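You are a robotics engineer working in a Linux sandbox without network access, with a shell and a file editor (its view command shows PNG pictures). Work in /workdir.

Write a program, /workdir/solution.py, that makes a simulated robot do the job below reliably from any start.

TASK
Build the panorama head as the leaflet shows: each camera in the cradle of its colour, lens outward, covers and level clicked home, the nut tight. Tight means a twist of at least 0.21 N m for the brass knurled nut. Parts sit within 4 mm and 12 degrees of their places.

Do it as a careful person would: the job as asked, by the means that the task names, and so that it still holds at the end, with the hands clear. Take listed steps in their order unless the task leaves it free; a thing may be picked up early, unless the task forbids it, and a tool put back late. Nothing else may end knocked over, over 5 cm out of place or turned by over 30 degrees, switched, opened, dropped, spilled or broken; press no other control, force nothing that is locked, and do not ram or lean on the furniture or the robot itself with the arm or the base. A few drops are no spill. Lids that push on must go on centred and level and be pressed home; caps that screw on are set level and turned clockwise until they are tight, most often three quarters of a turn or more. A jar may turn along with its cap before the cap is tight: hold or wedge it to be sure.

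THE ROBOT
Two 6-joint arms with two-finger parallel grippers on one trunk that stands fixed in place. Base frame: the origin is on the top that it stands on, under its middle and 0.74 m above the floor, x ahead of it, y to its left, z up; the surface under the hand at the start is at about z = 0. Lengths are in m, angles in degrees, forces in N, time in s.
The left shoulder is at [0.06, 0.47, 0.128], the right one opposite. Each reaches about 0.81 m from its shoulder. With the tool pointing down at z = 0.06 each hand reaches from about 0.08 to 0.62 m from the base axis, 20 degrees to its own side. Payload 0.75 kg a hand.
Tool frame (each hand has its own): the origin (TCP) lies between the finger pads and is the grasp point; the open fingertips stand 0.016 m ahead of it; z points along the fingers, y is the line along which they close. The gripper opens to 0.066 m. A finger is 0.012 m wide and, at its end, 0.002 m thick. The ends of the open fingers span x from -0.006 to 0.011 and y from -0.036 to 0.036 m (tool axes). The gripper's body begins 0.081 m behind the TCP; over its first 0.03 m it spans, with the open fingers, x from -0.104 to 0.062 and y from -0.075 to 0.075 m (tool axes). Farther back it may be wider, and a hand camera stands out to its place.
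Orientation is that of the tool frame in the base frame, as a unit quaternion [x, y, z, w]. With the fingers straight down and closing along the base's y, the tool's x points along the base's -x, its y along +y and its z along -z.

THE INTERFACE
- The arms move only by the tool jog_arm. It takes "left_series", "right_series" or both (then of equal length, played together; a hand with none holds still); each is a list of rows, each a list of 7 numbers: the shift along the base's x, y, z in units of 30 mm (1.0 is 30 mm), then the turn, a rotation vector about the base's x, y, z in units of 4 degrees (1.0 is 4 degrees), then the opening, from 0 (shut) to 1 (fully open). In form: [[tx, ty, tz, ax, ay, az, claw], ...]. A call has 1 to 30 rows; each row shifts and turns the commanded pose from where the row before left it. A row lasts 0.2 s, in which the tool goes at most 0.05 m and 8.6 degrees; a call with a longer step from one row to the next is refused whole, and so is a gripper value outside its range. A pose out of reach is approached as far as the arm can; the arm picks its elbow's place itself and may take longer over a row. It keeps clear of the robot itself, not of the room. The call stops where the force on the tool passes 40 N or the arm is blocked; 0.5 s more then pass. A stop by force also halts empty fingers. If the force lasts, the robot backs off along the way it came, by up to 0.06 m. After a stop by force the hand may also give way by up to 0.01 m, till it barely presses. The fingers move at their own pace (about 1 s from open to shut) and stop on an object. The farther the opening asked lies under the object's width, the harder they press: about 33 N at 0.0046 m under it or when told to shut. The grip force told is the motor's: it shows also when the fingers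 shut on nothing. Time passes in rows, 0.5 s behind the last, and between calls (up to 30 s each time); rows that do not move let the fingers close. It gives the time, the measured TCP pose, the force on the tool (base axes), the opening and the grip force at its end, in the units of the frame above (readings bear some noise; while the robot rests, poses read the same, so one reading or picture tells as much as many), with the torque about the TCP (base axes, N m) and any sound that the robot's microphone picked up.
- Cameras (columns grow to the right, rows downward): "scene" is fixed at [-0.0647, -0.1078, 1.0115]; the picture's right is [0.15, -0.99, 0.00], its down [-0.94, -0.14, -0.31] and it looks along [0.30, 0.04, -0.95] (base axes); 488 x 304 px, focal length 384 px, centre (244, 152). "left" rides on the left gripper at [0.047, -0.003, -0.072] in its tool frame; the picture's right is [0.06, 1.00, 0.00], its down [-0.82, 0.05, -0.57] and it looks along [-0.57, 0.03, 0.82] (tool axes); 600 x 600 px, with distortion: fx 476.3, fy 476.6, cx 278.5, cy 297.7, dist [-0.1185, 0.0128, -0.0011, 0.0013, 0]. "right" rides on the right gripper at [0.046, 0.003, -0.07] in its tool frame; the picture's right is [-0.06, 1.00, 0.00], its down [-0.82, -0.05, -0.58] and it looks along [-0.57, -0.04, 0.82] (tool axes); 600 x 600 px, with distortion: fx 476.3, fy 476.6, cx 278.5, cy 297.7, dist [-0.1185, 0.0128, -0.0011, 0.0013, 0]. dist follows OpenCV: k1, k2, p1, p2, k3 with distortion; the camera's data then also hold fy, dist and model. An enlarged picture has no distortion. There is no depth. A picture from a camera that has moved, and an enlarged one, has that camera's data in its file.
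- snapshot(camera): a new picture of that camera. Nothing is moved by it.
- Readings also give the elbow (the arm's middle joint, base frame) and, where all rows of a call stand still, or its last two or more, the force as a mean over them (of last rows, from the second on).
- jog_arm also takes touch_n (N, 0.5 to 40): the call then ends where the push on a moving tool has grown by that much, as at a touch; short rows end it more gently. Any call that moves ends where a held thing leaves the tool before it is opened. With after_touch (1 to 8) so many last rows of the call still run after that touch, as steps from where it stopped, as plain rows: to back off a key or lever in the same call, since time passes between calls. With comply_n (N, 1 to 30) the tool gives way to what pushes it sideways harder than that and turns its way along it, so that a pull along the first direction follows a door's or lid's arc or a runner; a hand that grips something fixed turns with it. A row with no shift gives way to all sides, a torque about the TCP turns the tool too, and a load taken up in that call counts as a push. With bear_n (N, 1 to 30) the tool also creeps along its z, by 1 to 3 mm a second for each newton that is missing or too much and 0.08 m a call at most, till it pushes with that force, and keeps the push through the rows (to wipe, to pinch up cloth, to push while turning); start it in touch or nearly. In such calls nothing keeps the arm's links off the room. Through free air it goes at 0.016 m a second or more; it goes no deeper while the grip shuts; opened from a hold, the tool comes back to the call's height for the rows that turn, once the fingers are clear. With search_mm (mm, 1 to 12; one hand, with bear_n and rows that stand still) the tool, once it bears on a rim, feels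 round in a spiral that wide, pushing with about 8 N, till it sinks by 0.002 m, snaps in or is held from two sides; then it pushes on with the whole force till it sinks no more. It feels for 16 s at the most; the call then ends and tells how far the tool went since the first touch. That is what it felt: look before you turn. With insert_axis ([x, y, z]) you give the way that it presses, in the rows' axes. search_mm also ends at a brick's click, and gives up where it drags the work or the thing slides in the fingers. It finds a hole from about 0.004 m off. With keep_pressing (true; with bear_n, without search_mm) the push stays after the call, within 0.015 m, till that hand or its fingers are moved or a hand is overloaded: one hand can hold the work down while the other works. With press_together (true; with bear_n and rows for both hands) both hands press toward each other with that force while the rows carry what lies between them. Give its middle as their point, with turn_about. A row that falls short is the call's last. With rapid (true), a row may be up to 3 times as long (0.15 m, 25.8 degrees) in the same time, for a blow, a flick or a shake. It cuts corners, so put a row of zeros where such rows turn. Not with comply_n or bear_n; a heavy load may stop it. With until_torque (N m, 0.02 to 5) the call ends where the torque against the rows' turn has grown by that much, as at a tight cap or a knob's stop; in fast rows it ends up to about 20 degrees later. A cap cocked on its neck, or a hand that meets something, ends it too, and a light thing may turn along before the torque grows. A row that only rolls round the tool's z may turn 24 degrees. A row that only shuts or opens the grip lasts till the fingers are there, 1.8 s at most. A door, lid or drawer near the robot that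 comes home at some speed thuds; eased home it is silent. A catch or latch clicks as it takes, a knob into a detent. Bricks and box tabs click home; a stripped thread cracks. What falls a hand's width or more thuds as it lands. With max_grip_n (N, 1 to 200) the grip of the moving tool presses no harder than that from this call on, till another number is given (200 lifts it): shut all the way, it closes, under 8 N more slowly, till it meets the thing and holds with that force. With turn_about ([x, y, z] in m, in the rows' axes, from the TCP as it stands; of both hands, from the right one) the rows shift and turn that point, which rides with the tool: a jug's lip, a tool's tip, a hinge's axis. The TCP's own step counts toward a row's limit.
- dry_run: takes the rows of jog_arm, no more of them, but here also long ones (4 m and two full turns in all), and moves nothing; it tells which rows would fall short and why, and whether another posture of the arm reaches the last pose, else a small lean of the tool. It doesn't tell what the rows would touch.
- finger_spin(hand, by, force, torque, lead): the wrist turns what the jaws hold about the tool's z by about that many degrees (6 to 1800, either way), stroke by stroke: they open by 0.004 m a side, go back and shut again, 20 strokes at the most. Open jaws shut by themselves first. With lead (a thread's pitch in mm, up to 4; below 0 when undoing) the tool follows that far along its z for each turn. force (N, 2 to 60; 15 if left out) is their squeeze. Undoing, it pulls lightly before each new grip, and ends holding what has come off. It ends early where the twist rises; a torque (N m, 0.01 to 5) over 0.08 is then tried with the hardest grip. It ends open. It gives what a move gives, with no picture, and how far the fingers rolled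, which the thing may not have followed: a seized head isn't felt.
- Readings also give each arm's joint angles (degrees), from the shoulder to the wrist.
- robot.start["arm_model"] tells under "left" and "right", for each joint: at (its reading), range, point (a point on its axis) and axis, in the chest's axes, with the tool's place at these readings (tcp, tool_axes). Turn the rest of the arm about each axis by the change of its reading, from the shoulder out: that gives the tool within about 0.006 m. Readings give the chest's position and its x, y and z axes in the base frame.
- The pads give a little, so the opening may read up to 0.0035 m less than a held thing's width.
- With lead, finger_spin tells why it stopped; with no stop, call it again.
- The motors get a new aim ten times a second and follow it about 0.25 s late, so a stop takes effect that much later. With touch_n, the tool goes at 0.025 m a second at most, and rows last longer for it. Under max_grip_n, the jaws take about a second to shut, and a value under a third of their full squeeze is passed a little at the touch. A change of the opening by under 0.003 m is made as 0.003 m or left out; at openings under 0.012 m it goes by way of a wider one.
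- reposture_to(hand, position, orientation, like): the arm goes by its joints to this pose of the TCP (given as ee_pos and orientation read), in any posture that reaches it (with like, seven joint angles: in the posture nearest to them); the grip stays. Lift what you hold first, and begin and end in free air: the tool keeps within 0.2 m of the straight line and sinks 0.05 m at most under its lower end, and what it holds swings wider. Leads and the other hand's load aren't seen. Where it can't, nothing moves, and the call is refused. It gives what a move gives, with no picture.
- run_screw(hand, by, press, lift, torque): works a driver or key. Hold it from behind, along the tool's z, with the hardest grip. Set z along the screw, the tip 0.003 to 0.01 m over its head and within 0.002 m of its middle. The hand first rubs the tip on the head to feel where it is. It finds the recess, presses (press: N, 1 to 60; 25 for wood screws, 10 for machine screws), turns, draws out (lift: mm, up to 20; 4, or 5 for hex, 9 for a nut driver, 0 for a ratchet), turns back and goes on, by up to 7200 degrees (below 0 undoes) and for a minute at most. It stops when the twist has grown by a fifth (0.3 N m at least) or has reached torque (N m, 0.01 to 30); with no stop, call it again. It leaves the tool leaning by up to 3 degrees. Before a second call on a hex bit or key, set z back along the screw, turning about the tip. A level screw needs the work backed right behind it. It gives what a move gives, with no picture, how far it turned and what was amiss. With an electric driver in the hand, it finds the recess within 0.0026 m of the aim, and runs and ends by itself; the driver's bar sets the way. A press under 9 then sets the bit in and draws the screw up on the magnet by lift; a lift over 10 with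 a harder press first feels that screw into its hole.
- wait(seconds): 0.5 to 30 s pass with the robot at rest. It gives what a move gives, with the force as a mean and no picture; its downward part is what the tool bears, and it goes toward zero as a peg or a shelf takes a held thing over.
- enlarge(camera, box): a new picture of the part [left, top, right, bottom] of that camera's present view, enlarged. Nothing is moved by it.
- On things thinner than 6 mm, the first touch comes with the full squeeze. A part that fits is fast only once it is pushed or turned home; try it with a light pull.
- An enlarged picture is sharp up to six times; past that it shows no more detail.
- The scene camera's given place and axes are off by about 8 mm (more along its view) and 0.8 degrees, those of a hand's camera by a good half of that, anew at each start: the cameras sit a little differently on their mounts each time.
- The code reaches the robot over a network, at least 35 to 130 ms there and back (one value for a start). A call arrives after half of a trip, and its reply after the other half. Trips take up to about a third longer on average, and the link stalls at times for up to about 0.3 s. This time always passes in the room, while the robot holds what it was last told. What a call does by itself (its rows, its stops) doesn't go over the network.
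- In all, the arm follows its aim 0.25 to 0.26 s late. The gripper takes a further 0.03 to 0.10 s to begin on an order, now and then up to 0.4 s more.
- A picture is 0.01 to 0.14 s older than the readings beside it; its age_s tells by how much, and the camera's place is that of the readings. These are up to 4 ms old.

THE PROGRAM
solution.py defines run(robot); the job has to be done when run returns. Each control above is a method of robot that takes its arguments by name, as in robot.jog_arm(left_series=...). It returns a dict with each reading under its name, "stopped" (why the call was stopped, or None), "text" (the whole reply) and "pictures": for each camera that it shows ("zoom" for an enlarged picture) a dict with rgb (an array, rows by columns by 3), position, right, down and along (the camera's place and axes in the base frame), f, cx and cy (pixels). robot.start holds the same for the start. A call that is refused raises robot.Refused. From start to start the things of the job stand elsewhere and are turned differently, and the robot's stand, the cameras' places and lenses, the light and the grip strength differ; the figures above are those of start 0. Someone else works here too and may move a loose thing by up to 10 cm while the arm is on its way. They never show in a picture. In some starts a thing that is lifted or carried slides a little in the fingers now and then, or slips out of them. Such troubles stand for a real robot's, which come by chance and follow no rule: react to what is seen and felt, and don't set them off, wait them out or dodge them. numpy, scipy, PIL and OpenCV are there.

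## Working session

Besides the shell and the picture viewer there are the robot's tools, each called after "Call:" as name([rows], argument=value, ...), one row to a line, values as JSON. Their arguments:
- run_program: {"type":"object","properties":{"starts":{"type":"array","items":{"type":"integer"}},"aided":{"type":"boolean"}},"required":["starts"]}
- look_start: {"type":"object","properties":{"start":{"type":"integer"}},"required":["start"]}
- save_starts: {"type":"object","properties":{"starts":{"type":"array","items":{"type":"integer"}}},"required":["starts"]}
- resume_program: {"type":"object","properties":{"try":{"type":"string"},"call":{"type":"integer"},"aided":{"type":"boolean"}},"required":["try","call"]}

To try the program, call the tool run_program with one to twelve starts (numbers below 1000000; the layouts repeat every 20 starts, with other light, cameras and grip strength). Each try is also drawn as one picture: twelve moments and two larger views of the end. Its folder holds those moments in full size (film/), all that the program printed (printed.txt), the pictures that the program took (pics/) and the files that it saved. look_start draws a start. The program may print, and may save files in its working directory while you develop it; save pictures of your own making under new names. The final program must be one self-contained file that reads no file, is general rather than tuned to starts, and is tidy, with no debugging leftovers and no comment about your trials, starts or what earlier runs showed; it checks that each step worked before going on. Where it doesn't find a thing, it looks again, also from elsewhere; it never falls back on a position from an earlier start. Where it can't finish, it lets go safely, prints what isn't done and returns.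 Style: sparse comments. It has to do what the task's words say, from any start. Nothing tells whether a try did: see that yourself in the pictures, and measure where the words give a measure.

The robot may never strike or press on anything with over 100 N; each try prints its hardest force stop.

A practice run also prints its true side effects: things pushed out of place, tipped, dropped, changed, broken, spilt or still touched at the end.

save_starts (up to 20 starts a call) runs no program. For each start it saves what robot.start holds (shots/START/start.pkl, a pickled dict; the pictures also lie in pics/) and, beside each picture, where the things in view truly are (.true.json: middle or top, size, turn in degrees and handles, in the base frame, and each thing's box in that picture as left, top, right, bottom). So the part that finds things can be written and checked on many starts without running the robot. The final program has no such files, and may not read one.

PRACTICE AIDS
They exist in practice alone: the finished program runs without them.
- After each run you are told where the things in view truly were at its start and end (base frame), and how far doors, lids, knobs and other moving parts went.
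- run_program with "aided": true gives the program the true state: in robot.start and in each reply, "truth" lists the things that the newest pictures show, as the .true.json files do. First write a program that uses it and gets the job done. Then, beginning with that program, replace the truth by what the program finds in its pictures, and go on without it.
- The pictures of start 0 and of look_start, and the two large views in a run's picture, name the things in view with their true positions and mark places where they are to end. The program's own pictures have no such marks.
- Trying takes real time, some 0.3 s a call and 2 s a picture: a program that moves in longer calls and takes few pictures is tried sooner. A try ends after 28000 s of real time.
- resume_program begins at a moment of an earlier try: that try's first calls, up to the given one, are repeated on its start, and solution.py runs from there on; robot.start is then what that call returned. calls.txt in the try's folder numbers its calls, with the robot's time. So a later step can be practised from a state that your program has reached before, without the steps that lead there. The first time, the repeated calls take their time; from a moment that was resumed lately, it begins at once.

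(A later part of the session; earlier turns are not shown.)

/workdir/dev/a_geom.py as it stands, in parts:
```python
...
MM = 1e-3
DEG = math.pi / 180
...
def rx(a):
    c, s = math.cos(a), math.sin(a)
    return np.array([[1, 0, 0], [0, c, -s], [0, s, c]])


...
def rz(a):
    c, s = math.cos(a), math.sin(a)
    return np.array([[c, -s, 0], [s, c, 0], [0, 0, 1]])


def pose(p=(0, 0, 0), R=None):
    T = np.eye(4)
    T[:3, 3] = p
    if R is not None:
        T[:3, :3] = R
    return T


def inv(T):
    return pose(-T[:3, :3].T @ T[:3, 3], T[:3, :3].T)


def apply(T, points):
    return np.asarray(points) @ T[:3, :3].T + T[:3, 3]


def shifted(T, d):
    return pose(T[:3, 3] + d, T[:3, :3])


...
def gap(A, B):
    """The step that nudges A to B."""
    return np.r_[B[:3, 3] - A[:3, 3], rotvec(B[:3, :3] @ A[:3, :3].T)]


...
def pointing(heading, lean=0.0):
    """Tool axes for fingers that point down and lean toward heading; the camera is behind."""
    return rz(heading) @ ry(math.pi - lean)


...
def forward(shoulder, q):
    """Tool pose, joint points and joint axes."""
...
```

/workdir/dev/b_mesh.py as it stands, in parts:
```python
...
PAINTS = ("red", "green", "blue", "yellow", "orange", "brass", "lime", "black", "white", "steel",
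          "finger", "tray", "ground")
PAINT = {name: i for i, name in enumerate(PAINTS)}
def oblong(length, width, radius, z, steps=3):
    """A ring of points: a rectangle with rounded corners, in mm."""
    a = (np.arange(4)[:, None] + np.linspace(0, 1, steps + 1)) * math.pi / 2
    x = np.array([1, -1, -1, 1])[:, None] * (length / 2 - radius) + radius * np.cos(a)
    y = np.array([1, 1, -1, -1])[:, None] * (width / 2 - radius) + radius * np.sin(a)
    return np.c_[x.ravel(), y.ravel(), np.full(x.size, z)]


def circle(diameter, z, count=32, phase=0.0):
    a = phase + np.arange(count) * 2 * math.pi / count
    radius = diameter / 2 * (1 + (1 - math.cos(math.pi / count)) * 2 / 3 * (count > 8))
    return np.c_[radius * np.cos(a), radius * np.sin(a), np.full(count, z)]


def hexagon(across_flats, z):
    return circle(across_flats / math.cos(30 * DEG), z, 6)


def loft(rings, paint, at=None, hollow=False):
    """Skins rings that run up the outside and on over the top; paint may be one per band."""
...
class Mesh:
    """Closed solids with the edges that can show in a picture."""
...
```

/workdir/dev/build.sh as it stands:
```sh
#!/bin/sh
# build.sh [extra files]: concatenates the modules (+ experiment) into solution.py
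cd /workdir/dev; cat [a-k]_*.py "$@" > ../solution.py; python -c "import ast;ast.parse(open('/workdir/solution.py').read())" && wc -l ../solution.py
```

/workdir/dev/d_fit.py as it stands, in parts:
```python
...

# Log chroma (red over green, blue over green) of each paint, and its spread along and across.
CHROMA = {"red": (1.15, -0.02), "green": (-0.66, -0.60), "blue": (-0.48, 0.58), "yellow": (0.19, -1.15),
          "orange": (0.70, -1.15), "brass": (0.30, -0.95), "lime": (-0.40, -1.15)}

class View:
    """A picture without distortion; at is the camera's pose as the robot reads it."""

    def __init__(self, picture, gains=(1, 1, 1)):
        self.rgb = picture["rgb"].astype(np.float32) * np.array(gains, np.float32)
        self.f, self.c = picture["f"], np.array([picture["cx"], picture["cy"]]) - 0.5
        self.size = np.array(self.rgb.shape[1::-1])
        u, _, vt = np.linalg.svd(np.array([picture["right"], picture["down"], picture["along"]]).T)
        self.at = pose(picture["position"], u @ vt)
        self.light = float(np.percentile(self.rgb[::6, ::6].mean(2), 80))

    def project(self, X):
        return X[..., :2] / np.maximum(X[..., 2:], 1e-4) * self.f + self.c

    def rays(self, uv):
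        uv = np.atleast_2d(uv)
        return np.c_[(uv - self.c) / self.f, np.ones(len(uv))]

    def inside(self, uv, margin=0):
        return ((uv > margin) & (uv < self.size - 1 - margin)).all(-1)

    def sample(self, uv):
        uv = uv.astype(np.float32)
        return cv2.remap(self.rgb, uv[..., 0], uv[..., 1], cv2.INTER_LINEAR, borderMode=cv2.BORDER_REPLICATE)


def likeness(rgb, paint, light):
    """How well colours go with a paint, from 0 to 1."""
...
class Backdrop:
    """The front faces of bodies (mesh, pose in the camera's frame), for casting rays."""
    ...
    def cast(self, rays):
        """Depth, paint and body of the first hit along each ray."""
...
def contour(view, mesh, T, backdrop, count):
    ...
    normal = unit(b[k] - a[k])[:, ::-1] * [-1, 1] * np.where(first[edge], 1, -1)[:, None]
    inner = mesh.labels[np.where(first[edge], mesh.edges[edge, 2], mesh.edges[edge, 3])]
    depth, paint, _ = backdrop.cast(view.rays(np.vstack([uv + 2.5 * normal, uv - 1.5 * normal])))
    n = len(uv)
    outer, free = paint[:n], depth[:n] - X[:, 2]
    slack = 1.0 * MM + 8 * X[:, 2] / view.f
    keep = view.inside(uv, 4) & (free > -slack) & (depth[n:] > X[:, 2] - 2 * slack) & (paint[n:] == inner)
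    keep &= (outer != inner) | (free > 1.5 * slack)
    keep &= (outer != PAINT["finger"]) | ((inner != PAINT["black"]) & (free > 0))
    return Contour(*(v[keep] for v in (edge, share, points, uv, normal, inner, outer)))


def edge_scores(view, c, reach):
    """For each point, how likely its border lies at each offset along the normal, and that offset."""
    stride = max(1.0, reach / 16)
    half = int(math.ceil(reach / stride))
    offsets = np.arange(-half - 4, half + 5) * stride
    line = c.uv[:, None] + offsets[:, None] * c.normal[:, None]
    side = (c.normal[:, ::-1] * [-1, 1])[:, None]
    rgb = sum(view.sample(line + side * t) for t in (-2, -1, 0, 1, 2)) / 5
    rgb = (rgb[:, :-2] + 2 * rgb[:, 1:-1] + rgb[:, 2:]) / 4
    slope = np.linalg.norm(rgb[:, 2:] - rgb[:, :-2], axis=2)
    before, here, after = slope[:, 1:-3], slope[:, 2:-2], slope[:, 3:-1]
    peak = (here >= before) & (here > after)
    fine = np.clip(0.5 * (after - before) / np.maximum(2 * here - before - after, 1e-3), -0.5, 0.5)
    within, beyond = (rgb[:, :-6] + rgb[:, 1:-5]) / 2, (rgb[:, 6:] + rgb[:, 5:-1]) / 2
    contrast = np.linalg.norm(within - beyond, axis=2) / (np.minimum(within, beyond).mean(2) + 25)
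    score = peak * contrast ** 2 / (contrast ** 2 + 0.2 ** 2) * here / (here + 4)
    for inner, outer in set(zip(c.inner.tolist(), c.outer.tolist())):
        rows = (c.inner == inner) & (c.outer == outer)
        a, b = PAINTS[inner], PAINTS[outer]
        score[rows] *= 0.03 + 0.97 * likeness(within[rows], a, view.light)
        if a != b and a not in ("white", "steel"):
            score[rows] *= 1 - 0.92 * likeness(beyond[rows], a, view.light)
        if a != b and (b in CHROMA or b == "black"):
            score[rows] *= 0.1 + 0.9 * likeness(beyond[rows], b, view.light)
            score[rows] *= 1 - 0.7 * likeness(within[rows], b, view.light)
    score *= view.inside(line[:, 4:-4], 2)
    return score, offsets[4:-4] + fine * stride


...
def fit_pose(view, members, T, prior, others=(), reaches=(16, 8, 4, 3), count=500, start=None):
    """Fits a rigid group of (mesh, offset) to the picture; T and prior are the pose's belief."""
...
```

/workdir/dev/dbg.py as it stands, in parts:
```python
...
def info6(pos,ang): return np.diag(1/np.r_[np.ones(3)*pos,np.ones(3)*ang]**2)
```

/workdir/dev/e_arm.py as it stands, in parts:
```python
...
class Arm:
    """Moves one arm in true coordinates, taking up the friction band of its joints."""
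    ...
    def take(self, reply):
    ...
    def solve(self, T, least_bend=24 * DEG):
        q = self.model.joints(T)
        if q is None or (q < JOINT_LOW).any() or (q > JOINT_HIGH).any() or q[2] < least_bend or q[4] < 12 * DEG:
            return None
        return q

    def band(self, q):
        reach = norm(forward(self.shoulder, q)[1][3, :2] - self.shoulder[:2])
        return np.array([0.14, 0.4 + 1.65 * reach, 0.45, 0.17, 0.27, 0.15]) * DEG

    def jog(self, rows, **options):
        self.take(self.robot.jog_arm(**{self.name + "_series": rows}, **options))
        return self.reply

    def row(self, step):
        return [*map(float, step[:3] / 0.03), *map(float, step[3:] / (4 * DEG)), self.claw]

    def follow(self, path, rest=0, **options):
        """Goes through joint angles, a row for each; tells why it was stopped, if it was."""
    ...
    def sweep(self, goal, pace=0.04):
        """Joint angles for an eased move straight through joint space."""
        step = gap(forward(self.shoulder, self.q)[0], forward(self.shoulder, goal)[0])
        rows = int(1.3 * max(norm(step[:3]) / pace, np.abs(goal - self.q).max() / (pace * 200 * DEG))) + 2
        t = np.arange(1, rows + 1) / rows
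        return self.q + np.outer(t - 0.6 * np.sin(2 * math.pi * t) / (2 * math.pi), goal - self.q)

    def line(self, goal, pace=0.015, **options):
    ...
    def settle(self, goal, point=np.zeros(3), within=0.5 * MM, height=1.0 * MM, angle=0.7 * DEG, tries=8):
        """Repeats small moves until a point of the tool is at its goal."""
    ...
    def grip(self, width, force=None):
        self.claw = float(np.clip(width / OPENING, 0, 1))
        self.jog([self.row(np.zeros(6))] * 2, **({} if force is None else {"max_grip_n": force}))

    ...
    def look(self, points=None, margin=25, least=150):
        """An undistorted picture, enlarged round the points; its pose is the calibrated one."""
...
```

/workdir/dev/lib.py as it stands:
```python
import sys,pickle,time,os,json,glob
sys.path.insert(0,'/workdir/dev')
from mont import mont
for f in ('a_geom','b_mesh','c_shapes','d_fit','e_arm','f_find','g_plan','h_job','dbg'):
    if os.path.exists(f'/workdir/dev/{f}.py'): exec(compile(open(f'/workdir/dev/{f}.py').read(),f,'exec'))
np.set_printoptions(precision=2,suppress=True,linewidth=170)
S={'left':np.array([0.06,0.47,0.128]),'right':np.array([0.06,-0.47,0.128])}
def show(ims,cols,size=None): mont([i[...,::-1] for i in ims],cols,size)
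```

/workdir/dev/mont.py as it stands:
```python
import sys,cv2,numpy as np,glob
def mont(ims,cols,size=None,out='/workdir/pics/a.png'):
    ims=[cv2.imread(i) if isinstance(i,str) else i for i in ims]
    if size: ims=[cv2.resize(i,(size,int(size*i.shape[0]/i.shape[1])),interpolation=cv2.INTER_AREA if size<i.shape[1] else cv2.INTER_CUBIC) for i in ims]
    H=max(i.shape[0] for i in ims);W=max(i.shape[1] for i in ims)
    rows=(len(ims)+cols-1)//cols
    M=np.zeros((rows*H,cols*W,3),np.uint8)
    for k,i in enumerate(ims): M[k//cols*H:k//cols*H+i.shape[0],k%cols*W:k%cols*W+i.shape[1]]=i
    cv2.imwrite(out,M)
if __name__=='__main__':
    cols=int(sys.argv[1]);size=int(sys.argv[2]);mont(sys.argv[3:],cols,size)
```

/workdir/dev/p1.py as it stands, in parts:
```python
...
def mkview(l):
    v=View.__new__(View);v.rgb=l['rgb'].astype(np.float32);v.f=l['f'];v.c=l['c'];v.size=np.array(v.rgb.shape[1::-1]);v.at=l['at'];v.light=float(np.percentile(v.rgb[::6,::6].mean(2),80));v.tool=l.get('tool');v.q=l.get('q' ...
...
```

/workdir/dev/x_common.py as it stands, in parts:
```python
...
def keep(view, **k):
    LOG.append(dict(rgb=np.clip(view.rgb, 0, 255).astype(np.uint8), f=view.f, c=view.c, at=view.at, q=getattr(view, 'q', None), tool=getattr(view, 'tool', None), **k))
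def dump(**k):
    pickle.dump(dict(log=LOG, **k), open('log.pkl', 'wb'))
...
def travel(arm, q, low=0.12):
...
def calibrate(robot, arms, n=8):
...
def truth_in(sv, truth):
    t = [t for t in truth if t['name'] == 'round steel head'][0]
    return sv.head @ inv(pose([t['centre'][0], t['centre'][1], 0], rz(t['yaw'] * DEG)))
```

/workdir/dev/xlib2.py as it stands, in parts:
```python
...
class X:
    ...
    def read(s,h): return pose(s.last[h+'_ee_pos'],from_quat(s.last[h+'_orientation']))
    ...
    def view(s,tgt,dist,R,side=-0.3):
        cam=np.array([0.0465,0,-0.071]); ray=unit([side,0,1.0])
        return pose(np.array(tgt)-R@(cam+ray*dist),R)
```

```bash
cd /workdir; cat > dev/c_shapes.py <<'E'


# ------------------------------------------------------------------ shapes

DECK = 14 * MM
POST_TOP = 104.5 * MM
TRAY_FLOOR = 4 * MM
COLOURS = ("blue", "green", "red")
CRADLES = {colour: pose(R=rz((240 - k * 120) * DEG)) @ pose([0, -52 * MM, DECK]) for k, colour in enumerate(COLOURS)}
SOCKET = pose(rz(-30 * DEG) @ [66 * MM, 0, DECK])
HOLDERS = [pose([58 * MM, y * MM, TRAY_FLOOR]) for y in (-76, 4, 84)]


def block(length, width, radius, *levels):
    """Rings of a rounded block; each level is a height and how far the outline is drawn in there."""
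    return [oblong(length - 2 * inset, width - 2 * inset, max(radius - inset, 0.3), z) for z, inset in levels]


def turned(*levels, count=32):
    return [circle(diameter, z, count) for z, diameter in levels]


def head_mesh():
    solids = [loft(turned((2.3, 174), (14, 174), count=72), "steel"),
              loft([hexagon(13, 14), hexagon(13, 85.8), hexagon(8, 89)], "steel", pose(R=rz(30 * DEG))),
              loft(turned((89, 7.8), (103, 7.8), (104.5, 5), count=16), "steel")]
    for colour, at in CRADLES.items():
        rings = block(67, 35, 3.2, (0, 0), (12.3, 0), (12.9, 0.6)) + block(59.6, 27.6, 1.4, (12.9, -1.45), (11.45, 0), (0, 0))
        solids.append(loft(rings, colour, at, hollow=True))
    bore = [circle(d, z, 24, 7.5 * DEG) for d, z in ((25.2, 7), (23.2, 6), (23.2, 0))]
    solids.append(loft([oblong(31, 31, 6, 0, 5), oblong(31, 31, 6, 6.4, 5), oblong(29.8, 29.8, 5.4, 7, 5)] + bore,
                       "black", SOCKET, hollow=True))
    return Mesh(*solids)


def camera_mesh(colour):
    rings = (block(58, 26, 4, (0, 1.4), (1.4, 0), (43.3, 0), (44, 0.7))
             + block(33.4, 12.4, 1.2, (44, -1.2), (42.8, 0), (20, 0)))
    return Mesh(loft(rings, [colour] * 5 + ["bore"] * 2),
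                loft(turned((0, 22.9), (5, 22.9), (6, 20.8), count=24), "black", pose([0, -0.013, 0.029], rx(90 * DEG))),
                loft([oblong(46, 28, 0.1, z, 1) for z in (0, 0.15)], "black", pose([0, 0.013, 0.026], rx(-90 * DEG))))


def clamp_mesh():
    a = np.arange(24) * 15 * DEG
    radius = 6.8 / np.cos((a - 30 * DEG) % (60 * DEG) - 30 * DEG)
    bore = [np.c_[radius * np.cos(a), radius * np.sin(a), np.full(24, z)] for z in (18, 0)]
    hub = loft(turned((0, 30), (18, 30), count=24) + bore, ["orange", "orange", "bore", "orange"], hollow=True)
    arm = block(54, 21.9, 4.8, (0, 0), (5.4, 0), (5.9, 0.5))
    return Mesh(hub, *[loft(arm, "orange", pose(R=rz((30 + k * 120) * DEG)) @ pose([36 * MM, 0, 0])) for k in range(3)])


def tray_mesh(holders):
    frame = block(48.6, 27.8, 2.5, (0, 0), (10, 0)) + block(36, 14.2, 1.5, (10, 0), (0.2, 0))
    return Mesh(loft(block(207, 267, 9, (0, 0), (9, 0), (9, 3.5), (4, 3.5)), "tray"),
                *[loft(frame, "white", at) for at in holders])


def finger_mesh():
    """The finger on the tool's +y side, with the grip shut."""
    def ring(z, left, right, inner, outer):
        return [(right, inner, z), (right, outer, z), (left, outer, z), (left, inner, z)]
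    return [ring(-66, -27, 25, 6, 27), ring(-44.4, -23.5, 21.5, 5.5, 27), ring(15.8, -1.6, 8.8, 0, 1.8)]


HEAD = head_mesh()
CELL = Mesh(loft(block(32, 11, 2, (0, 0.8), (0.8, 0), (24, 0), (31, 0), (33.5, 0), (34, 0.5)),
                 ["yellow", "yellow", "black", "yellow", "yellow", "yellow"]))
COVER = Mesh(loft(block(42, 21, 3, (0, 0), (11.8, 0), (13, 1.2)), "black"))
TUBE = Mesh(loft(turned((0, 26), (1, 27.9), (57, 27.9), (58, 26), (58, 16.2), (0, 16.2)),
                 ["steel"] * 4 + ["bore", "steel"], hollow=True))
LEVEL = Mesh(loft(turned((0, 19), (1.5, 22), (20.9, 22), (22, 19.8), (22, 16.8)), ["white"] * 4 + ["lime"]))
NUT = Mesh(loft(turned((0, 20), (4, 20), (4, 28), (5, 30), (14.8, 30), (16, 27.6), (16, 8.6), (0, 8.6)),
                ["brass"] * 6 + ["bore", "brass"], hollow=True))
CLAMP = clamp_mesh()
CAMERAS = {colour: camera_mesh(colour) for colour in COLOURS}
TRAYS = {"camera tray": tray_mesh(HOLDERS), "parts tray": tray_mesh([])}
FINGERS = {1: Mesh(loft(finger_mesh(), "finger")),
           -1: Mesh(loft(np.array(finger_mesh())[:, ::-1] * [1, -1, 1], "finger"))}
E
python - <<'E'
import re
s=open('/workdir/dev/b_mesh.py').read()
s=s.replace('"finger", "tray", "ground")','"bore", "finger", "tray", "ground")');open('/workdir/dev/b_mesh.py','w').write(s)
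s=open('/workdir/dev/d_fit.py').read()
s=s.replace('''    keep &= (outer != PAINT["finger"])''','''    keep &= (inner != PAINT["bore"]) | (first & second)[edge]
    keep &= (outer != PAINT["finger"])''')
s=s.replace('''        score[rows] *= 0.03 + 0.97 * likeness(within[rows], a, view.light)
''','''        if "bore" in (a, b):
            lit, dark, paint = (within, beyond, a) if b == "bore" else (beyond, within, b)
            score[rows] *= (lit[rows].sum(2) > dark[rows].sum(2)) * (0.03 + 0.97 * likeness(lit[rows], paint, view.light))
            continue
        score[rows] *= 0.03 + 0.97 * likeness(within[rows], a, view.light)
''')
open('/workdir/dev/d_fit.py','w').write(s)
E
cat > dev/k1.py <<'E'
from p1 import *
M={'camera':CAMERAS['red'],'cell':CELL,'cover':COVER,'tube':TUBE,'nut':NUT,'level':LEVEL,'clamp':CLAMP,'tray':TRAYS['camera tray'],'head':HEAD}
for run in ('009_start0','009_start14'):
    D=pickle.load(open(f'runs/{run}/log.pkl','rb'));S_={}
    for l in D['log']:
        key=l['what'].split()[-1];m=M[key];v=mkview(l);v.at=shifted(v.at,[0,0,.002])
        if key=='head': T=D['head']
        else:
            t=l['truth']
            if t.get('tilt',0)>3: continue
            T=D['G']@pose([*t['centre'][:2],t['foot_top_z'][0]],rz(t['yaw']*DEG))@pose([-m.centre[0],-m.centre[1],0])
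        f=fit_pose(v,[(m,np.eye(4))],inv(v.at)@T,info6(.002,1*DEG),reaches=(24,12,6,3));S_.setdefault(key,[]).append(f.found)
        uv=np.random.rand(3000,2)*590+5;dep,p,b=Backdrop([(m,f.T)]).cast(v.rays(uv));rgb=v.sample(uv[None])[0]
        for k in set(p):
            if key=='head' or k!=PAINT['ground']: S_.setdefault((l['arm'],PAINTS[k]),[]).append(np.c_[rgb[p==k],np.full((p==k).sum(),v.light)])
    print(run,{k:round(float(np.mean(v)),2) for k,v in S_.items() if isinstance(k,str)})
    for k in sorted(k for k in S_ if not isinstance(k,str)):
        a=np.vstack(S_[k]);lg=np.log(a[:,:3]+10);pc=lambda x:np.percentile(x,[15,50,85])
        print('%5s %7s'%k,'u',pc(lg[:,0]-lg[:,1]),'v',pc(lg[:,2]-lg[:,1]),'shade',pc(a[:,:3].mean(1)/a[:,3]))
E
python dev/k1.py
```

```text
009_start0 {'head': 0.85, 'camera': 0.82, 'cell': 0.94, 'tray': 0.4, 'tube': 0.94, 'clamp': 0.82, 'cover': 0.9, 'nut': 0.86, 'level': 0.94}
 left   black u [-0.17 -0.12 -0.01] v [-0.15 -0.09  0.01] shade [0.1  0.25 0.35]
 left    blue u [-0.48 -0.38 -0.24] v [0.36 0.5  0.55] shade [0.21 0.4  0.6 ]
 left    bore u [1.   1.22 1.42] v [-0.09 -0.05 -0.02] shade [0.11 0.19 0.29]
 left   green u [-0.64 -0.56 -0.43] v [-0.5  -0.45 -0.31] shade [0.19 0.33 0.51]
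 left  ground u [-0.08 -0.05 -0.02] v [-0.07 -0.02 -0.  ] shade [0.21 0.86 1.03]
 left     red u [0.67 0.83 0.99] v [-0.14 -0.07 -0.01] shade [0.28 0.41 0.61]
 left   steel u [-0.07 -0.05 -0.05] v [0.02 0.03 0.04] shade [0.57 0.78 0.96]
 left    tray u [-0.17 -0.15 -0.07] v [-0.13 -0.11 -0.06] shade [0.37 0.75 0.94]
 left   white u [-0.08 -0.03 -0.02] v [-0.09 -0.03 -0.02] shade [0.54 0.92 1.18]
 left  yellow u [0.06 0.11 0.12] v [-1.06 -0.95 -0.76] shade [0.46 0.65 0.94]
right   black u [-0.12 -0.07 -0.05] v [-0.01  0.03  0.06] shade [0.27 0.32 0.38]
right    blue u [-0.47 -0.34 -0.12] v [0.14 0.44 0.54] shade [0.18 0.45 0.7 ]
right    bore u [-0.18  0.02  0.44] v [-1.16 -0.22 -0.08] shade [0.15 0.22 0.32]
right   brass u [0.1  0.19 0.21] v [-1.01 -0.94 -0.64] shade [0.41 0.53 1.  ]
right   green u [-0.6  -0.49 -0.17] v [-0.49 -0.38 -0.09] shade [0.17 0.38 0.55]
right  ground u [-0.1  -0.06 -0.03] v [-0.11 -0.03 -0.01] shade [0.21 0.84 1.02]
right    lime u [-0.42 -0.41 -0.23] v [-1.32 -1.27 -0.41] shade [0.72 0.75 0.84]
right  orange u [0.41 0.62 0.68] v [-1.48 -1.2  -0.62] shade [0.36 0.52 0.81]
right     red u [0.03 0.76 0.97] v [-0.04 -0.    0.04] shade [0.21 0.48 0.69]
right   steel u [-0.17 -0.08 -0.04] v [-0.13 -0.01  0.03] shade [0.64 0.82 1.01]
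right   white u [-0.13 -0.09 -0.04] v [-0.12 -0.07 -0.02] shade [0.6  0.81 1.24]
009_start14 {'head': 0.61, 'camera': 0.79, 'cell': 0.92, 'tray': 0.41, 'tube': 0.92, 'clamp': 0.87, 'cover': 0.98, 'nut': 0.88}
 left   black u [-0.09 -0.03  0.1 ] v [-0.23 -0.14 -0.05] shade [0.14 0.26 0.4 ]
 left    blue u [-0.35 -0.03 -0.01] v [-0.06 -0.01  0.44] shade [0.29 0.69 0.93]
 left    bore u [1.1  1.29 1.47] v [-0.18 -0.13 -0.05] shade [0.09 0.19 0.32]
 left   green u [-0.54 -0.35 -0.01] v [-0.56 -0.37 -0.04] shade [0.22 0.49 0.8 ]
 left  ground u [-0.03  0.01  0.04] v [-0.16 -0.09 -0.07] shade [0.22 0.89 1.04]
 left     red u [0.74 0.95 1.1 ] v [-0.22 -0.15 -0.09] shade [0.34 0.47 0.65]
 left   steel u [-0.04 -0.02  0.01] v [-0.08 -0.03 -0.01] shade [0.49 0.7  0.9 ]
 left    tray u [-0.11 -0.09  0.03] v [-0.22 -0.18 -0.15] shade [0.39 0.79 0.95]
 left   white u [-0.02  0.02  0.04] v [-0.24 -0.09 -0.08] shade [0.52 0.82 1.22]
 left  yellow u [0.12 0.16 0.18] v [-1.27 -1.13 -0.77] shade [0.43 0.67 0.94]
right   black u [-0.11 -0.04 -0.02] v [-0.13 -0.02  0.  ] shade [0.18 0.3  0.34]
right    blue u [-0.43 -0.32 -0.21] v [0.29 0.42 0.51] shade [0.15 0.29 0.57]
right    bore u [-0.13 -0.07  0.39] v [-1.27 -0.21 -0.14] shade [0.15 0.23 0.33]
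right   brass u [0.1  0.22 0.26] v [-1.1  -1.03 -0.8 ] shade [0.42 0.55 0.71]
right   green u [-0.6  -0.51 -0.36] v [-0.57 -0.49 -0.36] shade [0.14 0.3  0.49]
right  ground u [-0.04 -0.02  0.01] v [-0.12 -0.06 -0.05] shade [0.21 0.87 1.02]
right  orange u [0.48 0.66 0.71] v [-1.59 -1.38 -0.83] shade [0.41 0.55 0.87]
right     red u [0.65 0.88 1.07] v [-0.1  -0.07 -0.04] shade [0.15 0.35 0.59]
right   steel u [-0.14 -0.05 -0.  ] v [-0.17 -0.04  0.  ] shade [0.65 0.82 1.02]
```

```bash
cd /workdir; python - <<'E'
s=open('/workdir/dev/d_fit.py').read()
a=s.index('CHROMA = {');b=s.index('class View')
s=s[:a]+'''CHROMA = {"red": (0.92, -0.04), "green": (-0.52, -0.42), "blue": (-0.33, 0.50), "yellow": (0.16, -1.0),
          "orange": (0.67, -1.25), "brass": (0.24, -0.95), "lime": (-0.35, -1.2)}


'''+s[b:]
s=s.replace("# Log chroma (red over green, blue over green) of each paint, and its spread along and across.","# Log chroma of each paint: red over green, blue over green.")
open('/workdir/dev/d_fit.py','w').write(s)
E
cat > dev/t3.py <<'E'


def run(robot):
    np.set_printoptions(precision=2, suppress=True, linewidth=170)
    arms = [Arm(robot, 'left'), Arm(robot, 'right')]
    truth = robot.start['truth']
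    L, R = arms
    for p, h, l in (([0.25, 0.35, 0.2], 0, 0), ([0.36, 0.02, 0.2], -2, 0.1), ([0.45, 0.3, 0.25], 1, 0.2)):
        q = L.solve(pose(p, pointing(h, l)))
        L.follow(L.sweep(q)); print('q', q / DEG, 'dq', (L.q - q) / DEG, repr(L.reply['text'][:100]))
        for k in range(4):
            L.take(robot.wait(seconds=0.5)); print('    ', (L.q - q) / DEG, 'band', L.band(q) / DEG)
    print(L.reply['text'])
    sv = calibrate(robot, arms, 6)
    G = truth_in(sv, truth)
    spot = pose([0.2, -0.05, 0.03], pointing(-2.0, 0))
    R.grip(0)
    travel(R, R.solve(shifted(spot, [0, 0, 0.14])), 0.12)
    R.line(spot); R.settle(spot)
    def tell(s): print(s, 'tip', apply(R.T, [0, 0, 0.0158]) / MM, 'F', R.force, R.reply['stopped'], 'dq', R.play / DEG)
    tell('hover')
    for k in range(11):
        R.jog([R.row(np.array([0, 0, -0.003, 0, 0, 0]))] + [R.row(np.zeros(6))] * 2); tell('down %d' % (3 * k + 3))
    for k in range(7):
        R.jog([R.row(np.array([0, 0, 0.005, 0, 0, 0]))] + [R.row(np.zeros(6))] * 2); tell('up')
    R.jog([R.row(np.array([0, 0, -0.004, 0, 0, 0]))] * 12, touch_n=6); tell('touch'); print(R.reply['text'][:400])
    R.jog([R.row(np.zeros(6))] * 3); tell('zero')
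    for k in range(4):
        R.jog([R.row(np.array([0, 0, 0.003, 0, 0, 0]))] + [R.row(np.zeros(6))] * 2); tell('up3')
    R.jog([R.row(np.zeros(6))] * 10, bear_n=20); tell('bear'); print(R.reply['text'][:400])
    R.jog([R.row(np.zeros(6))] * 3); tell('zero')
    for k in range(5):
        R.jog([R.row(np.array([0, 0, 0.003, 0, 0, 0]))] + [R.row(np.zeros(6))] * 2); tell('up3')
    R.line(shifted(spot, [0, 0, 0.14])); R.grip(0.066)
    t = [t for t in truth if 'tube' in t['name']][0]; c = apply(G, t['centre'])
    top = pose([c[0], c[1], 0.15], pointing(-1.5, 0)); travel(R, R.solve(top), 0.1)
    for depth, dx in ((4, 0), (10, 0), (20, 0), (35, 0), (10, 3.5), (10, 7)):
        T = pose([c[0], c[1], t['foot_top_z'][1] + 0.0158 - depth * MM], top[:3, :3]) @ pose([-dx * MM, 0, 0])
        R.line(T); ok = R.settle(T); R.grip(0, 15); a = R.opening, R.reply['right_grasp_force']
        R.grip(0, 200); print('depth', depth, dx, ok, gap(T, R.T)[:3] / MM, a, R.opening, R.reply['right_grasp_force'])
        v = R.look(); keep(v, what='tube'); R.grip(0.04)
    R.line(top)
    dump()
E
sh dev/build.sh x_common.py t3.py
```

```text
903 ../solution.py
```

Call:
run_program(starts=[2], aided=true)

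```text
start 2: the program crashed; ended at 80 s after 53 calls; force stops 0; side effects: none; picture: runs/010_start2/film.png
truly, at the start (base frame, m): round steel head middle [0.368, 0.0, 0.052], turned -90.0 degrees; red mini camera middle [0.282, 0.198, 0.026], turned 77.0 degrees; yellow power cell middle [0.345, 0.163, 0.021], turned 42.0 degrees; green mini camera middle [0.401, 0.244, 0.026], turned -23.0 degrees; yellow power cell middle [0.278, 0.324, 0.021], turned 4.0 degrees; blue mini camera middle [0.467, 0.263, 0.026], turned -92.0 degrees; yellow power cell middle [0.414, 0.304, 0.021], turned -80.0 degrees; silver spacer tube middle [0.338, -0.169, 0.033], turned -90.0 degrees; orange three-armed clamp middle [0.445, -0.193, 0.013], turned 7.0 degrees; black cell cover middle [0.291, -0.164, 0.011], turned 51.0 degrees; black cell cover middle [0.148, -0.245, 0.007], turned -146.0 degrees; black cell cover middle [0.075, -0.316, 0.007], turned -56.0 degrees; brass knurled nut middle [0.391, -0.324, 0.012], turned -169.0 degrees; white bubble level middle [0.369, -0.279, 0.015], turned -67.0 degrees; green camera tray middle [0.385, 0.224, 0.007], turned -93.0 degrees; green clamp parts tray middle [0.368, -0.235, 0.005], turned -90.0 degrees
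truly, at the end (base frame, m): round steel head middle [0.368, 0.0, 0.052], turned -90.0 degrees; red mini camera middle [0.282, 0.198, 0.026], turned 77.0 degrees; yellow power cell middle [0.345, 0.163, 0.021], turned 42.0 degrees; green mini camera middle [0.401, 0.244, 0.026], turned -23.0 degrees; yellow power cell middle [0.278, 0.324, 0.021], turned 4.0 degrees; blue mini camera middle [0.467, 0.263, 0.026], turned -92.0 degrees; yellow power cell middle [0.414, 0.304, 0.021], turned -80.0 degrees; silver spacer tube middle [0.338, -0.169, 0.033], turned -90.0 degrees; orange three-armed clamp middle [0.445, -0.193, 0.013], turned 7.0 degrees; black cell cover middle [0.291, -0.164, 0.011], turned 51.0 degrees; black cell cover middle [0.148, -0.245, 0.007], turned -146.0 degrees; black cell cover middle [0.075, -0.316, 0.007], turned -56.0 degrees; brass knurled nut middle [0.391, -0.324, 0.012], turned -169.0 degrees; white bubble level middle [0.369, -0.279, 0.015], turned -67.0 degrees; teal t-shirt middle [0.358, -0.556, 0.032], its own corners (two of the hem, then the upper outer ends) [[0.343, -0.47, 0.002], [0.361, -0.548, 0.001], [0.259, -0.604, 0.001], [0.431, -0.499, 0.001]], the middle of its top edge [0.33, -0.646, 0.002], 21% lying open; green clamp parts tray middle [0.368, -0.235, 0.005], turned -90.0 degrees
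_joint angles: [51.9, 18.8, 0.0, 59.3, 0.0, 102.8, 52.0]
right_elbow: [0.1541, -0.349, 0.3931]
chest position: [-0.0, 0.0002, 0.1279]
chest axes: [[1.0, 0.0, 0.0], [0.0, 1.0, 0.0], [0.0, 0.0, 1.0]]
scene head [ 0.36 -0.    0.  ] 0.9603300094604492
left [0.49 0.25 0.  ] 0.11001294106245041
right [0.38 0.02 0.  ] 0.9605321288108826
left 0 32 dq [-0.35 -2.62  4.1   0.45 -2.42 -1.03] found 0.91 [-20.4   9.9   4.7] [-2.43 -1.42 -1.61]
left 1 104 dq [ -0.62   9.79 -18.27  -1.78  11.22  -8.67] found 0.93 [-2.  -6.1 -9.3] [ 0.65 -0.17 -0.75]
left 2 102 dq [  2.1   44.37 -76.63  -5.07  62.05   5.19] found 0.93 [-1.8  0.6  1.1] [-0.25  0.14 -0.35]
STOP stopped in row 15 (left hand): the arm was blocked; the commanded pose is now the measured one
left 3 107 dq [ -3.09  46.02 -83.38   6.74  64.78  22.72] found 0.97 [-0.3 -0.8  0.1] [-0.56  0.39 -0.27]
left 4 106 dq [-18.25  42.59 -80.11  39.19  55.27  78.29] found 0.96 [-0.1 -0.3  0.6] [-0.55  0.54  0.02]
left 5 107 dq [-17.16  42.01 -79.66  36.93  54.03  73.67] found 0.96 [-0.3  0.4  0.6] [-0.49  0.43 -0.02]
right 0 34 dq [-1.29  1.23 -0.73  1.18  0.71  0.57] found 0.90 [-0.1 19.7  7.3] [-1.57 -1.09  1.28]
right 1 111 dq [ -16.     19.99  -30.7    18.12   29.36 -107.32] found 0.95 [4.8 5.5 5.8] [-0.72 -0.14 -0.38]
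right 2 107 dq [-19.39  -4.2   -4.07  33.69   7.7  129.88] found 0.96 [-0.   0.   0.1] [-0.12 -0.03 -0.05]
right 3 107 dq [-19.4   -4.29  -3.9   33.75   7.47 129.84] found 0.95 [ 0. -0.  0.] [-0.08  0.01 -0.04]
right 4 107 dq [-19.41  -4.34  -3.85  33.78   7.45 129.84] found 0.96 [-0.1  0.  -0. ] [-0.03 -0.01 -0.03]
right 5 107 dq [-19.41  -4.4   -3.79  33.8    7.42 129.85] found 0.96 [ 0. -0. -0.] [-0.03 -0.02 -0.03]
Traceback (most recent call last):
  File "solution.py", line 878, in run
    travel(R, R.solve(shifted(spot, [0, 0, 0.14])), 0.12)
    ~~~~~~^^^^^^^^^^^^^^^^^^^^^^^^^^^^^^^^^^^^^^^^^^^^^^^
  File "solution.py", line 805, in travel
    path = arm.sweep(q)
  File "solution.py", line 631, in sweep
    step = gap(forward(self.shoulder, self.q)[0], forward(self.shoulder, goal)[0])
                                                  ~~~~~~~^^^^^^^^^^^^^^^^^^^^^
  File "solution.py", line 110, in forward
    R0 = rz(q[0])
            ~^^^
TypeError: 'NoneType' object is not subscriptable
```

```bash
cd /workdir; head -24 runs/010_start2/printed.txt | cut -c1-260; sed -n 17,50p runs/010_start2/calls.txt | cut -c1-200
```

```text
q [-32.32 -25.26 120.01   0.    85.25 -32.32] dq [-0.15 -0.56 -0.27 -0.01  0.42  0.08] 'time: 2.2\nleft_ee_pos: [0.2487, 0.3501, 0.2036]\nleft_orientation: [0.002, 1.0, -0.002, 0.003]\nleft_f'
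     [-0.12 -0.64 -0.13 -0.01  0.36  0.11] band [0.14 0.77 0.45 0.17 0.27 0.15]
     [-0.09 -0.7   0.01 -0.01  0.28  0.14] band [0.14 0.77 0.45 0.17 0.27 0.15]
     [-0.08 -0.72  0.04 -0.01  0.27  0.15] band [0.14 0.77 0.45 0.17 0.27 0.15]
     [-0.07 -0.75  0.08 -0.01  0.26  0.16] band [0.14 0.77 0.45 0.17 0.27 0.15]
q [-54.49  41.43  32.03  -5.11 103.62  58.77] dq [ 3.38  2.51 -5.01 -1.18  3.47 -0.78] 'time: 11.8\nleft_ee_pos: [0.3834, 0.0359, 0.2018]\nleft_orientation: [0.823, 0.565, -0.051, 0.02]\nleft'
     [ 3.38  2.63 -5.14 -1.18  3.5  -0.62] band [0.14 1.28 0.45 0.17 0.27 0.15]
     [ 3.38  2.54 -4.89 -1.17  3.34 -0.6 ] band [0.14 1.28 0.45 0.17 0.27 0.15]
     [ 3.38  2.8  -5.35 -1.17  3.65 -0.62] band [0.14 1.28 0.45 0.17 0.27 0.15]
     [ 3.38  2.8  -5.32 -1.17  3.61 -0.62] band [0.14 1.28 0.45 0.17 0.27 0.15]
q [-28.92  12.57  70.13  11.51  96.4  -84.84] dq [-3.88 -2.67  7.92 -0.22 -4.89 -1.25] 'time: 24.4\nleft_ee_pos: [0.4274, 0.28, 0.2279]\nleft_orientation: [-0.449, 0.888, 0.046, 0.087]\nleft_'
     [-3.89 -2.76  8.06 -0.12 -4.99 -1.28] band [0.14 1.09 0.45 0.17 0.27 0.15]
     [-3.87 -2.78  8.09 -0.12 -5.01 -1.26] band [0.14 1.09 0.45 0.17 0.27 0.15]
     [-3.86 -2.82  8.11 -0.12 -4.99 -1.24] band [0.14 1.09 0.45 0.17 0.27 0.15]
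     [-3.85 -2.84  8.12 -0.12 -4.98 -1.23] band [0.14 1.09 0.45 0.17 0.27 0.15]
time: 28.8
left_ee_pos: [0.4271, 0.2808, 0.2282]
left_orientation: [-0.449, 0.888, 0.046, 0.088]
left_ft_force: [4.1, -3.7, 1.5]
left_mean force: [4.57, -2.93, 1.8]
left_moment: [0.03, 0.08, 0.0]
left_opening: 0.066
left_grasp_force: 0.0
left_joint angles: [32.7, 9.7, 0.0, 78.4, -11.3, 91.3, 86.0]
17 28.9 s enlarge
18 29.4 s enlarge
19 29.8 s enlarge
20 33.2 s jog_arm
21 36.4 s jog_arm
22 36.5 s enlarge
23 43.6 s jog_arm
24 45.0 s jog_arm
25 45.1 s enlarge
26 49.1 s jog_arm
27 49.2 s enlarge
28 53.5 s jog_arm
29 53.5 s enlarge
30 54.9 s jog_arm
31 55.0 s enlarge
32 56.3 s jog_arm
33 56.4 s enlarge
34 57.7 s jog_arm
35 62.2 s jog_arm
36 62.3 s enlarge
37 66.2 s jog_arm
38 67.0 s jog_arm
39 67.1 s enlarge
40 68.4 s jog_arm
41 69.2 s jog_arm
42 69.3 s enlarge
43 70.4 s jog_arm
44 71.2 s jog_arm
45 71.3 s enlarge
46 72.5 s jog_arm
47 73.3 s jog_arm
48 73.3 s enlarge
49 74.5 s jog_arm
50 75.3 s jog_arm
```

View /workdir/runs/010_start2/film.png

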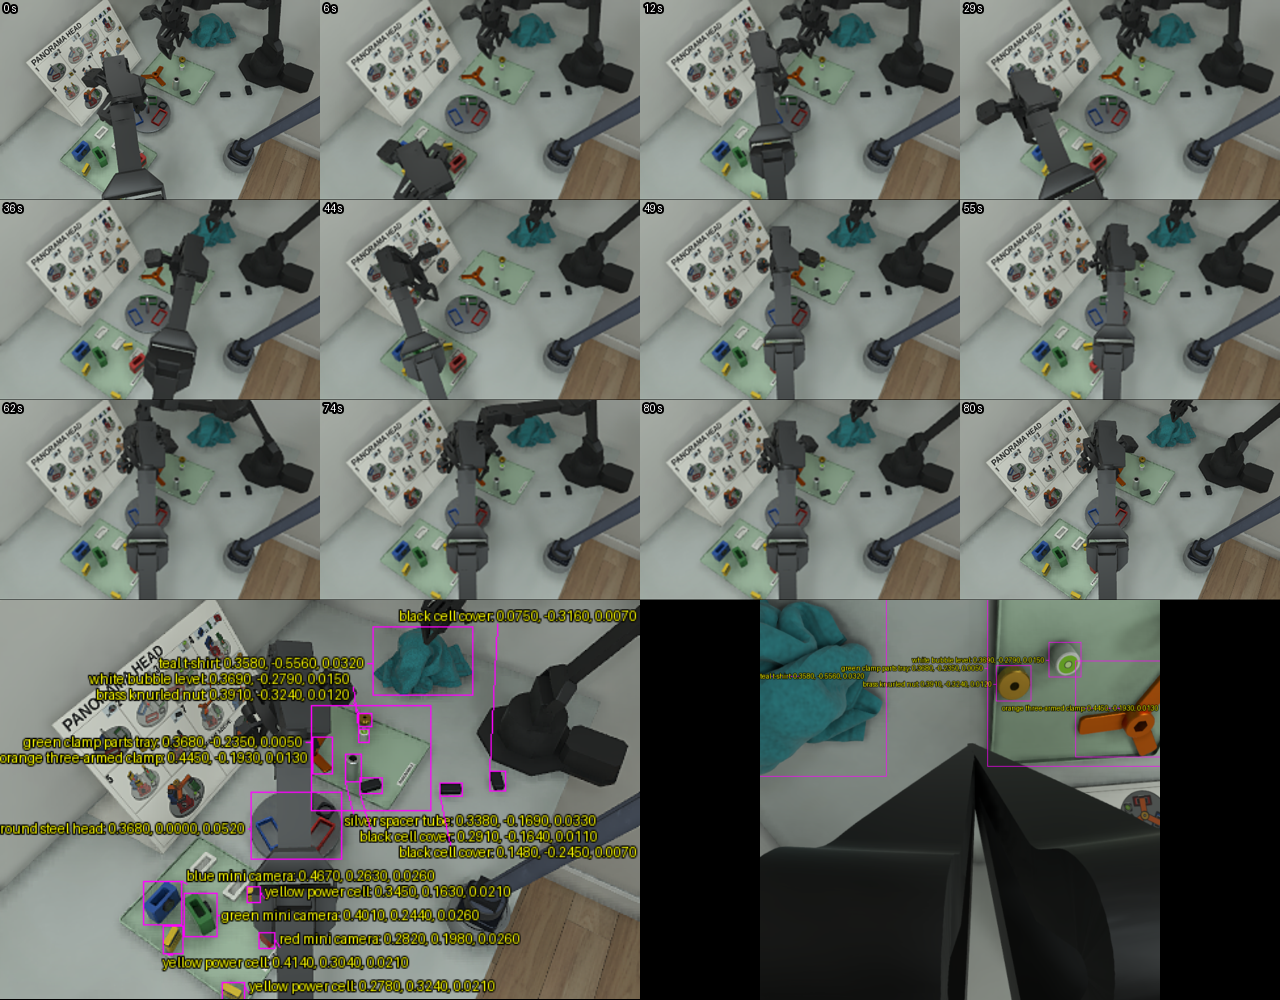

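```bash
cd /workdir; cat > dev/m1.py <<'E'
from lib import *
import re
for run in ('009_start0','009_start14'):
    D=pickle.load(open(f'runs/{run}/log.pkl','rb'));L=[l for l in D['log'] if l['what']=='head']
    rows=[r for r in open(f'runs/{run}/printed.txt') if ' dq ' in r]
    for l,r in zip(L,rows):
        dq=np.array(re.search(r'dq \[(.*?)\]',r).group(1).split(),float)*DEG;s=S[l['arm']]
        g=gap(forward(s,l['q']-dq)[0],forward(s,l['q'])[0]);print(l['arm'][0],np.round((l['q']-dq)/DEG).astype(int),g[:3]/MM,g[3:]/DEG)
    break
E
python dev/m1.py
```

```text
l [-63  29  48  -7  89 -94] [  0.02  -0.28 -12.06] [ 1.57 -0.06  0.19]
l [-38  43  36 -34 102  75] [ -0.7    0.45 -10.06] [ 1.82  2.33 -0.35]
l [-67   4  93  10  55  75] [  0.68  -1.   -13.41] [ 2.23  0.66 -0.48]
l [-49   3  99 -26  56  16] [-3.53 -0.06  0.22] [ 2.15 -0.61  0.54]
l [-73  37  48  12  90 -46] [-0.43  0.37 -5.63] [ 1.   -0.24 -0.12]
l [ -47   47   33  -33   97 -116] [ 1.34 -0.69 -6.23] [2.51 0.57 0.03]
l [ -52   14   77  -22   65 -142] [  1.88  -2.37 -18.47] [1.46 1.48 0.08]
l [ -74   45   33   12   97 -105] [-2.52  2.42 -6.02] [ 0.57  1.44 -0.87]
r [ 43  21  64  15  96 -46] [ 0.61 -1.05 -7.34] [-0.05  2.16 -0.21]
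r [ 73  -6 106 -16  56 134] [-0.51  0.38 -1.89] [-1.66  0.02 -0.14]
r [ 35  39  39  31 106 157] [-0.4   0.05 -7.91] [-1.13  0.15 -0.28]
r [ 75  44  37 -27 113 -58] [-0.02  1.83 -4.77] [-3.12  0.5  -0.27]
r [ 63 -17 119 -12  51 -27] [ 0.04  1.55 -7.23] [-1.3   0.3   0.01]
r [ 37  -9 112  28  62 -39] [ 0.06 -0.46 -3.18] [-0.71  0.61 -0.61]
r [ 73  37  36 -14 115  63] [ 1.22  1.94 -9.17] [-2.   -0.36  0.61]
r [ 37  34  45  31 105 127] [ 0.93  1.76 -9.33] [-1.47  1.2  -0.15]
```

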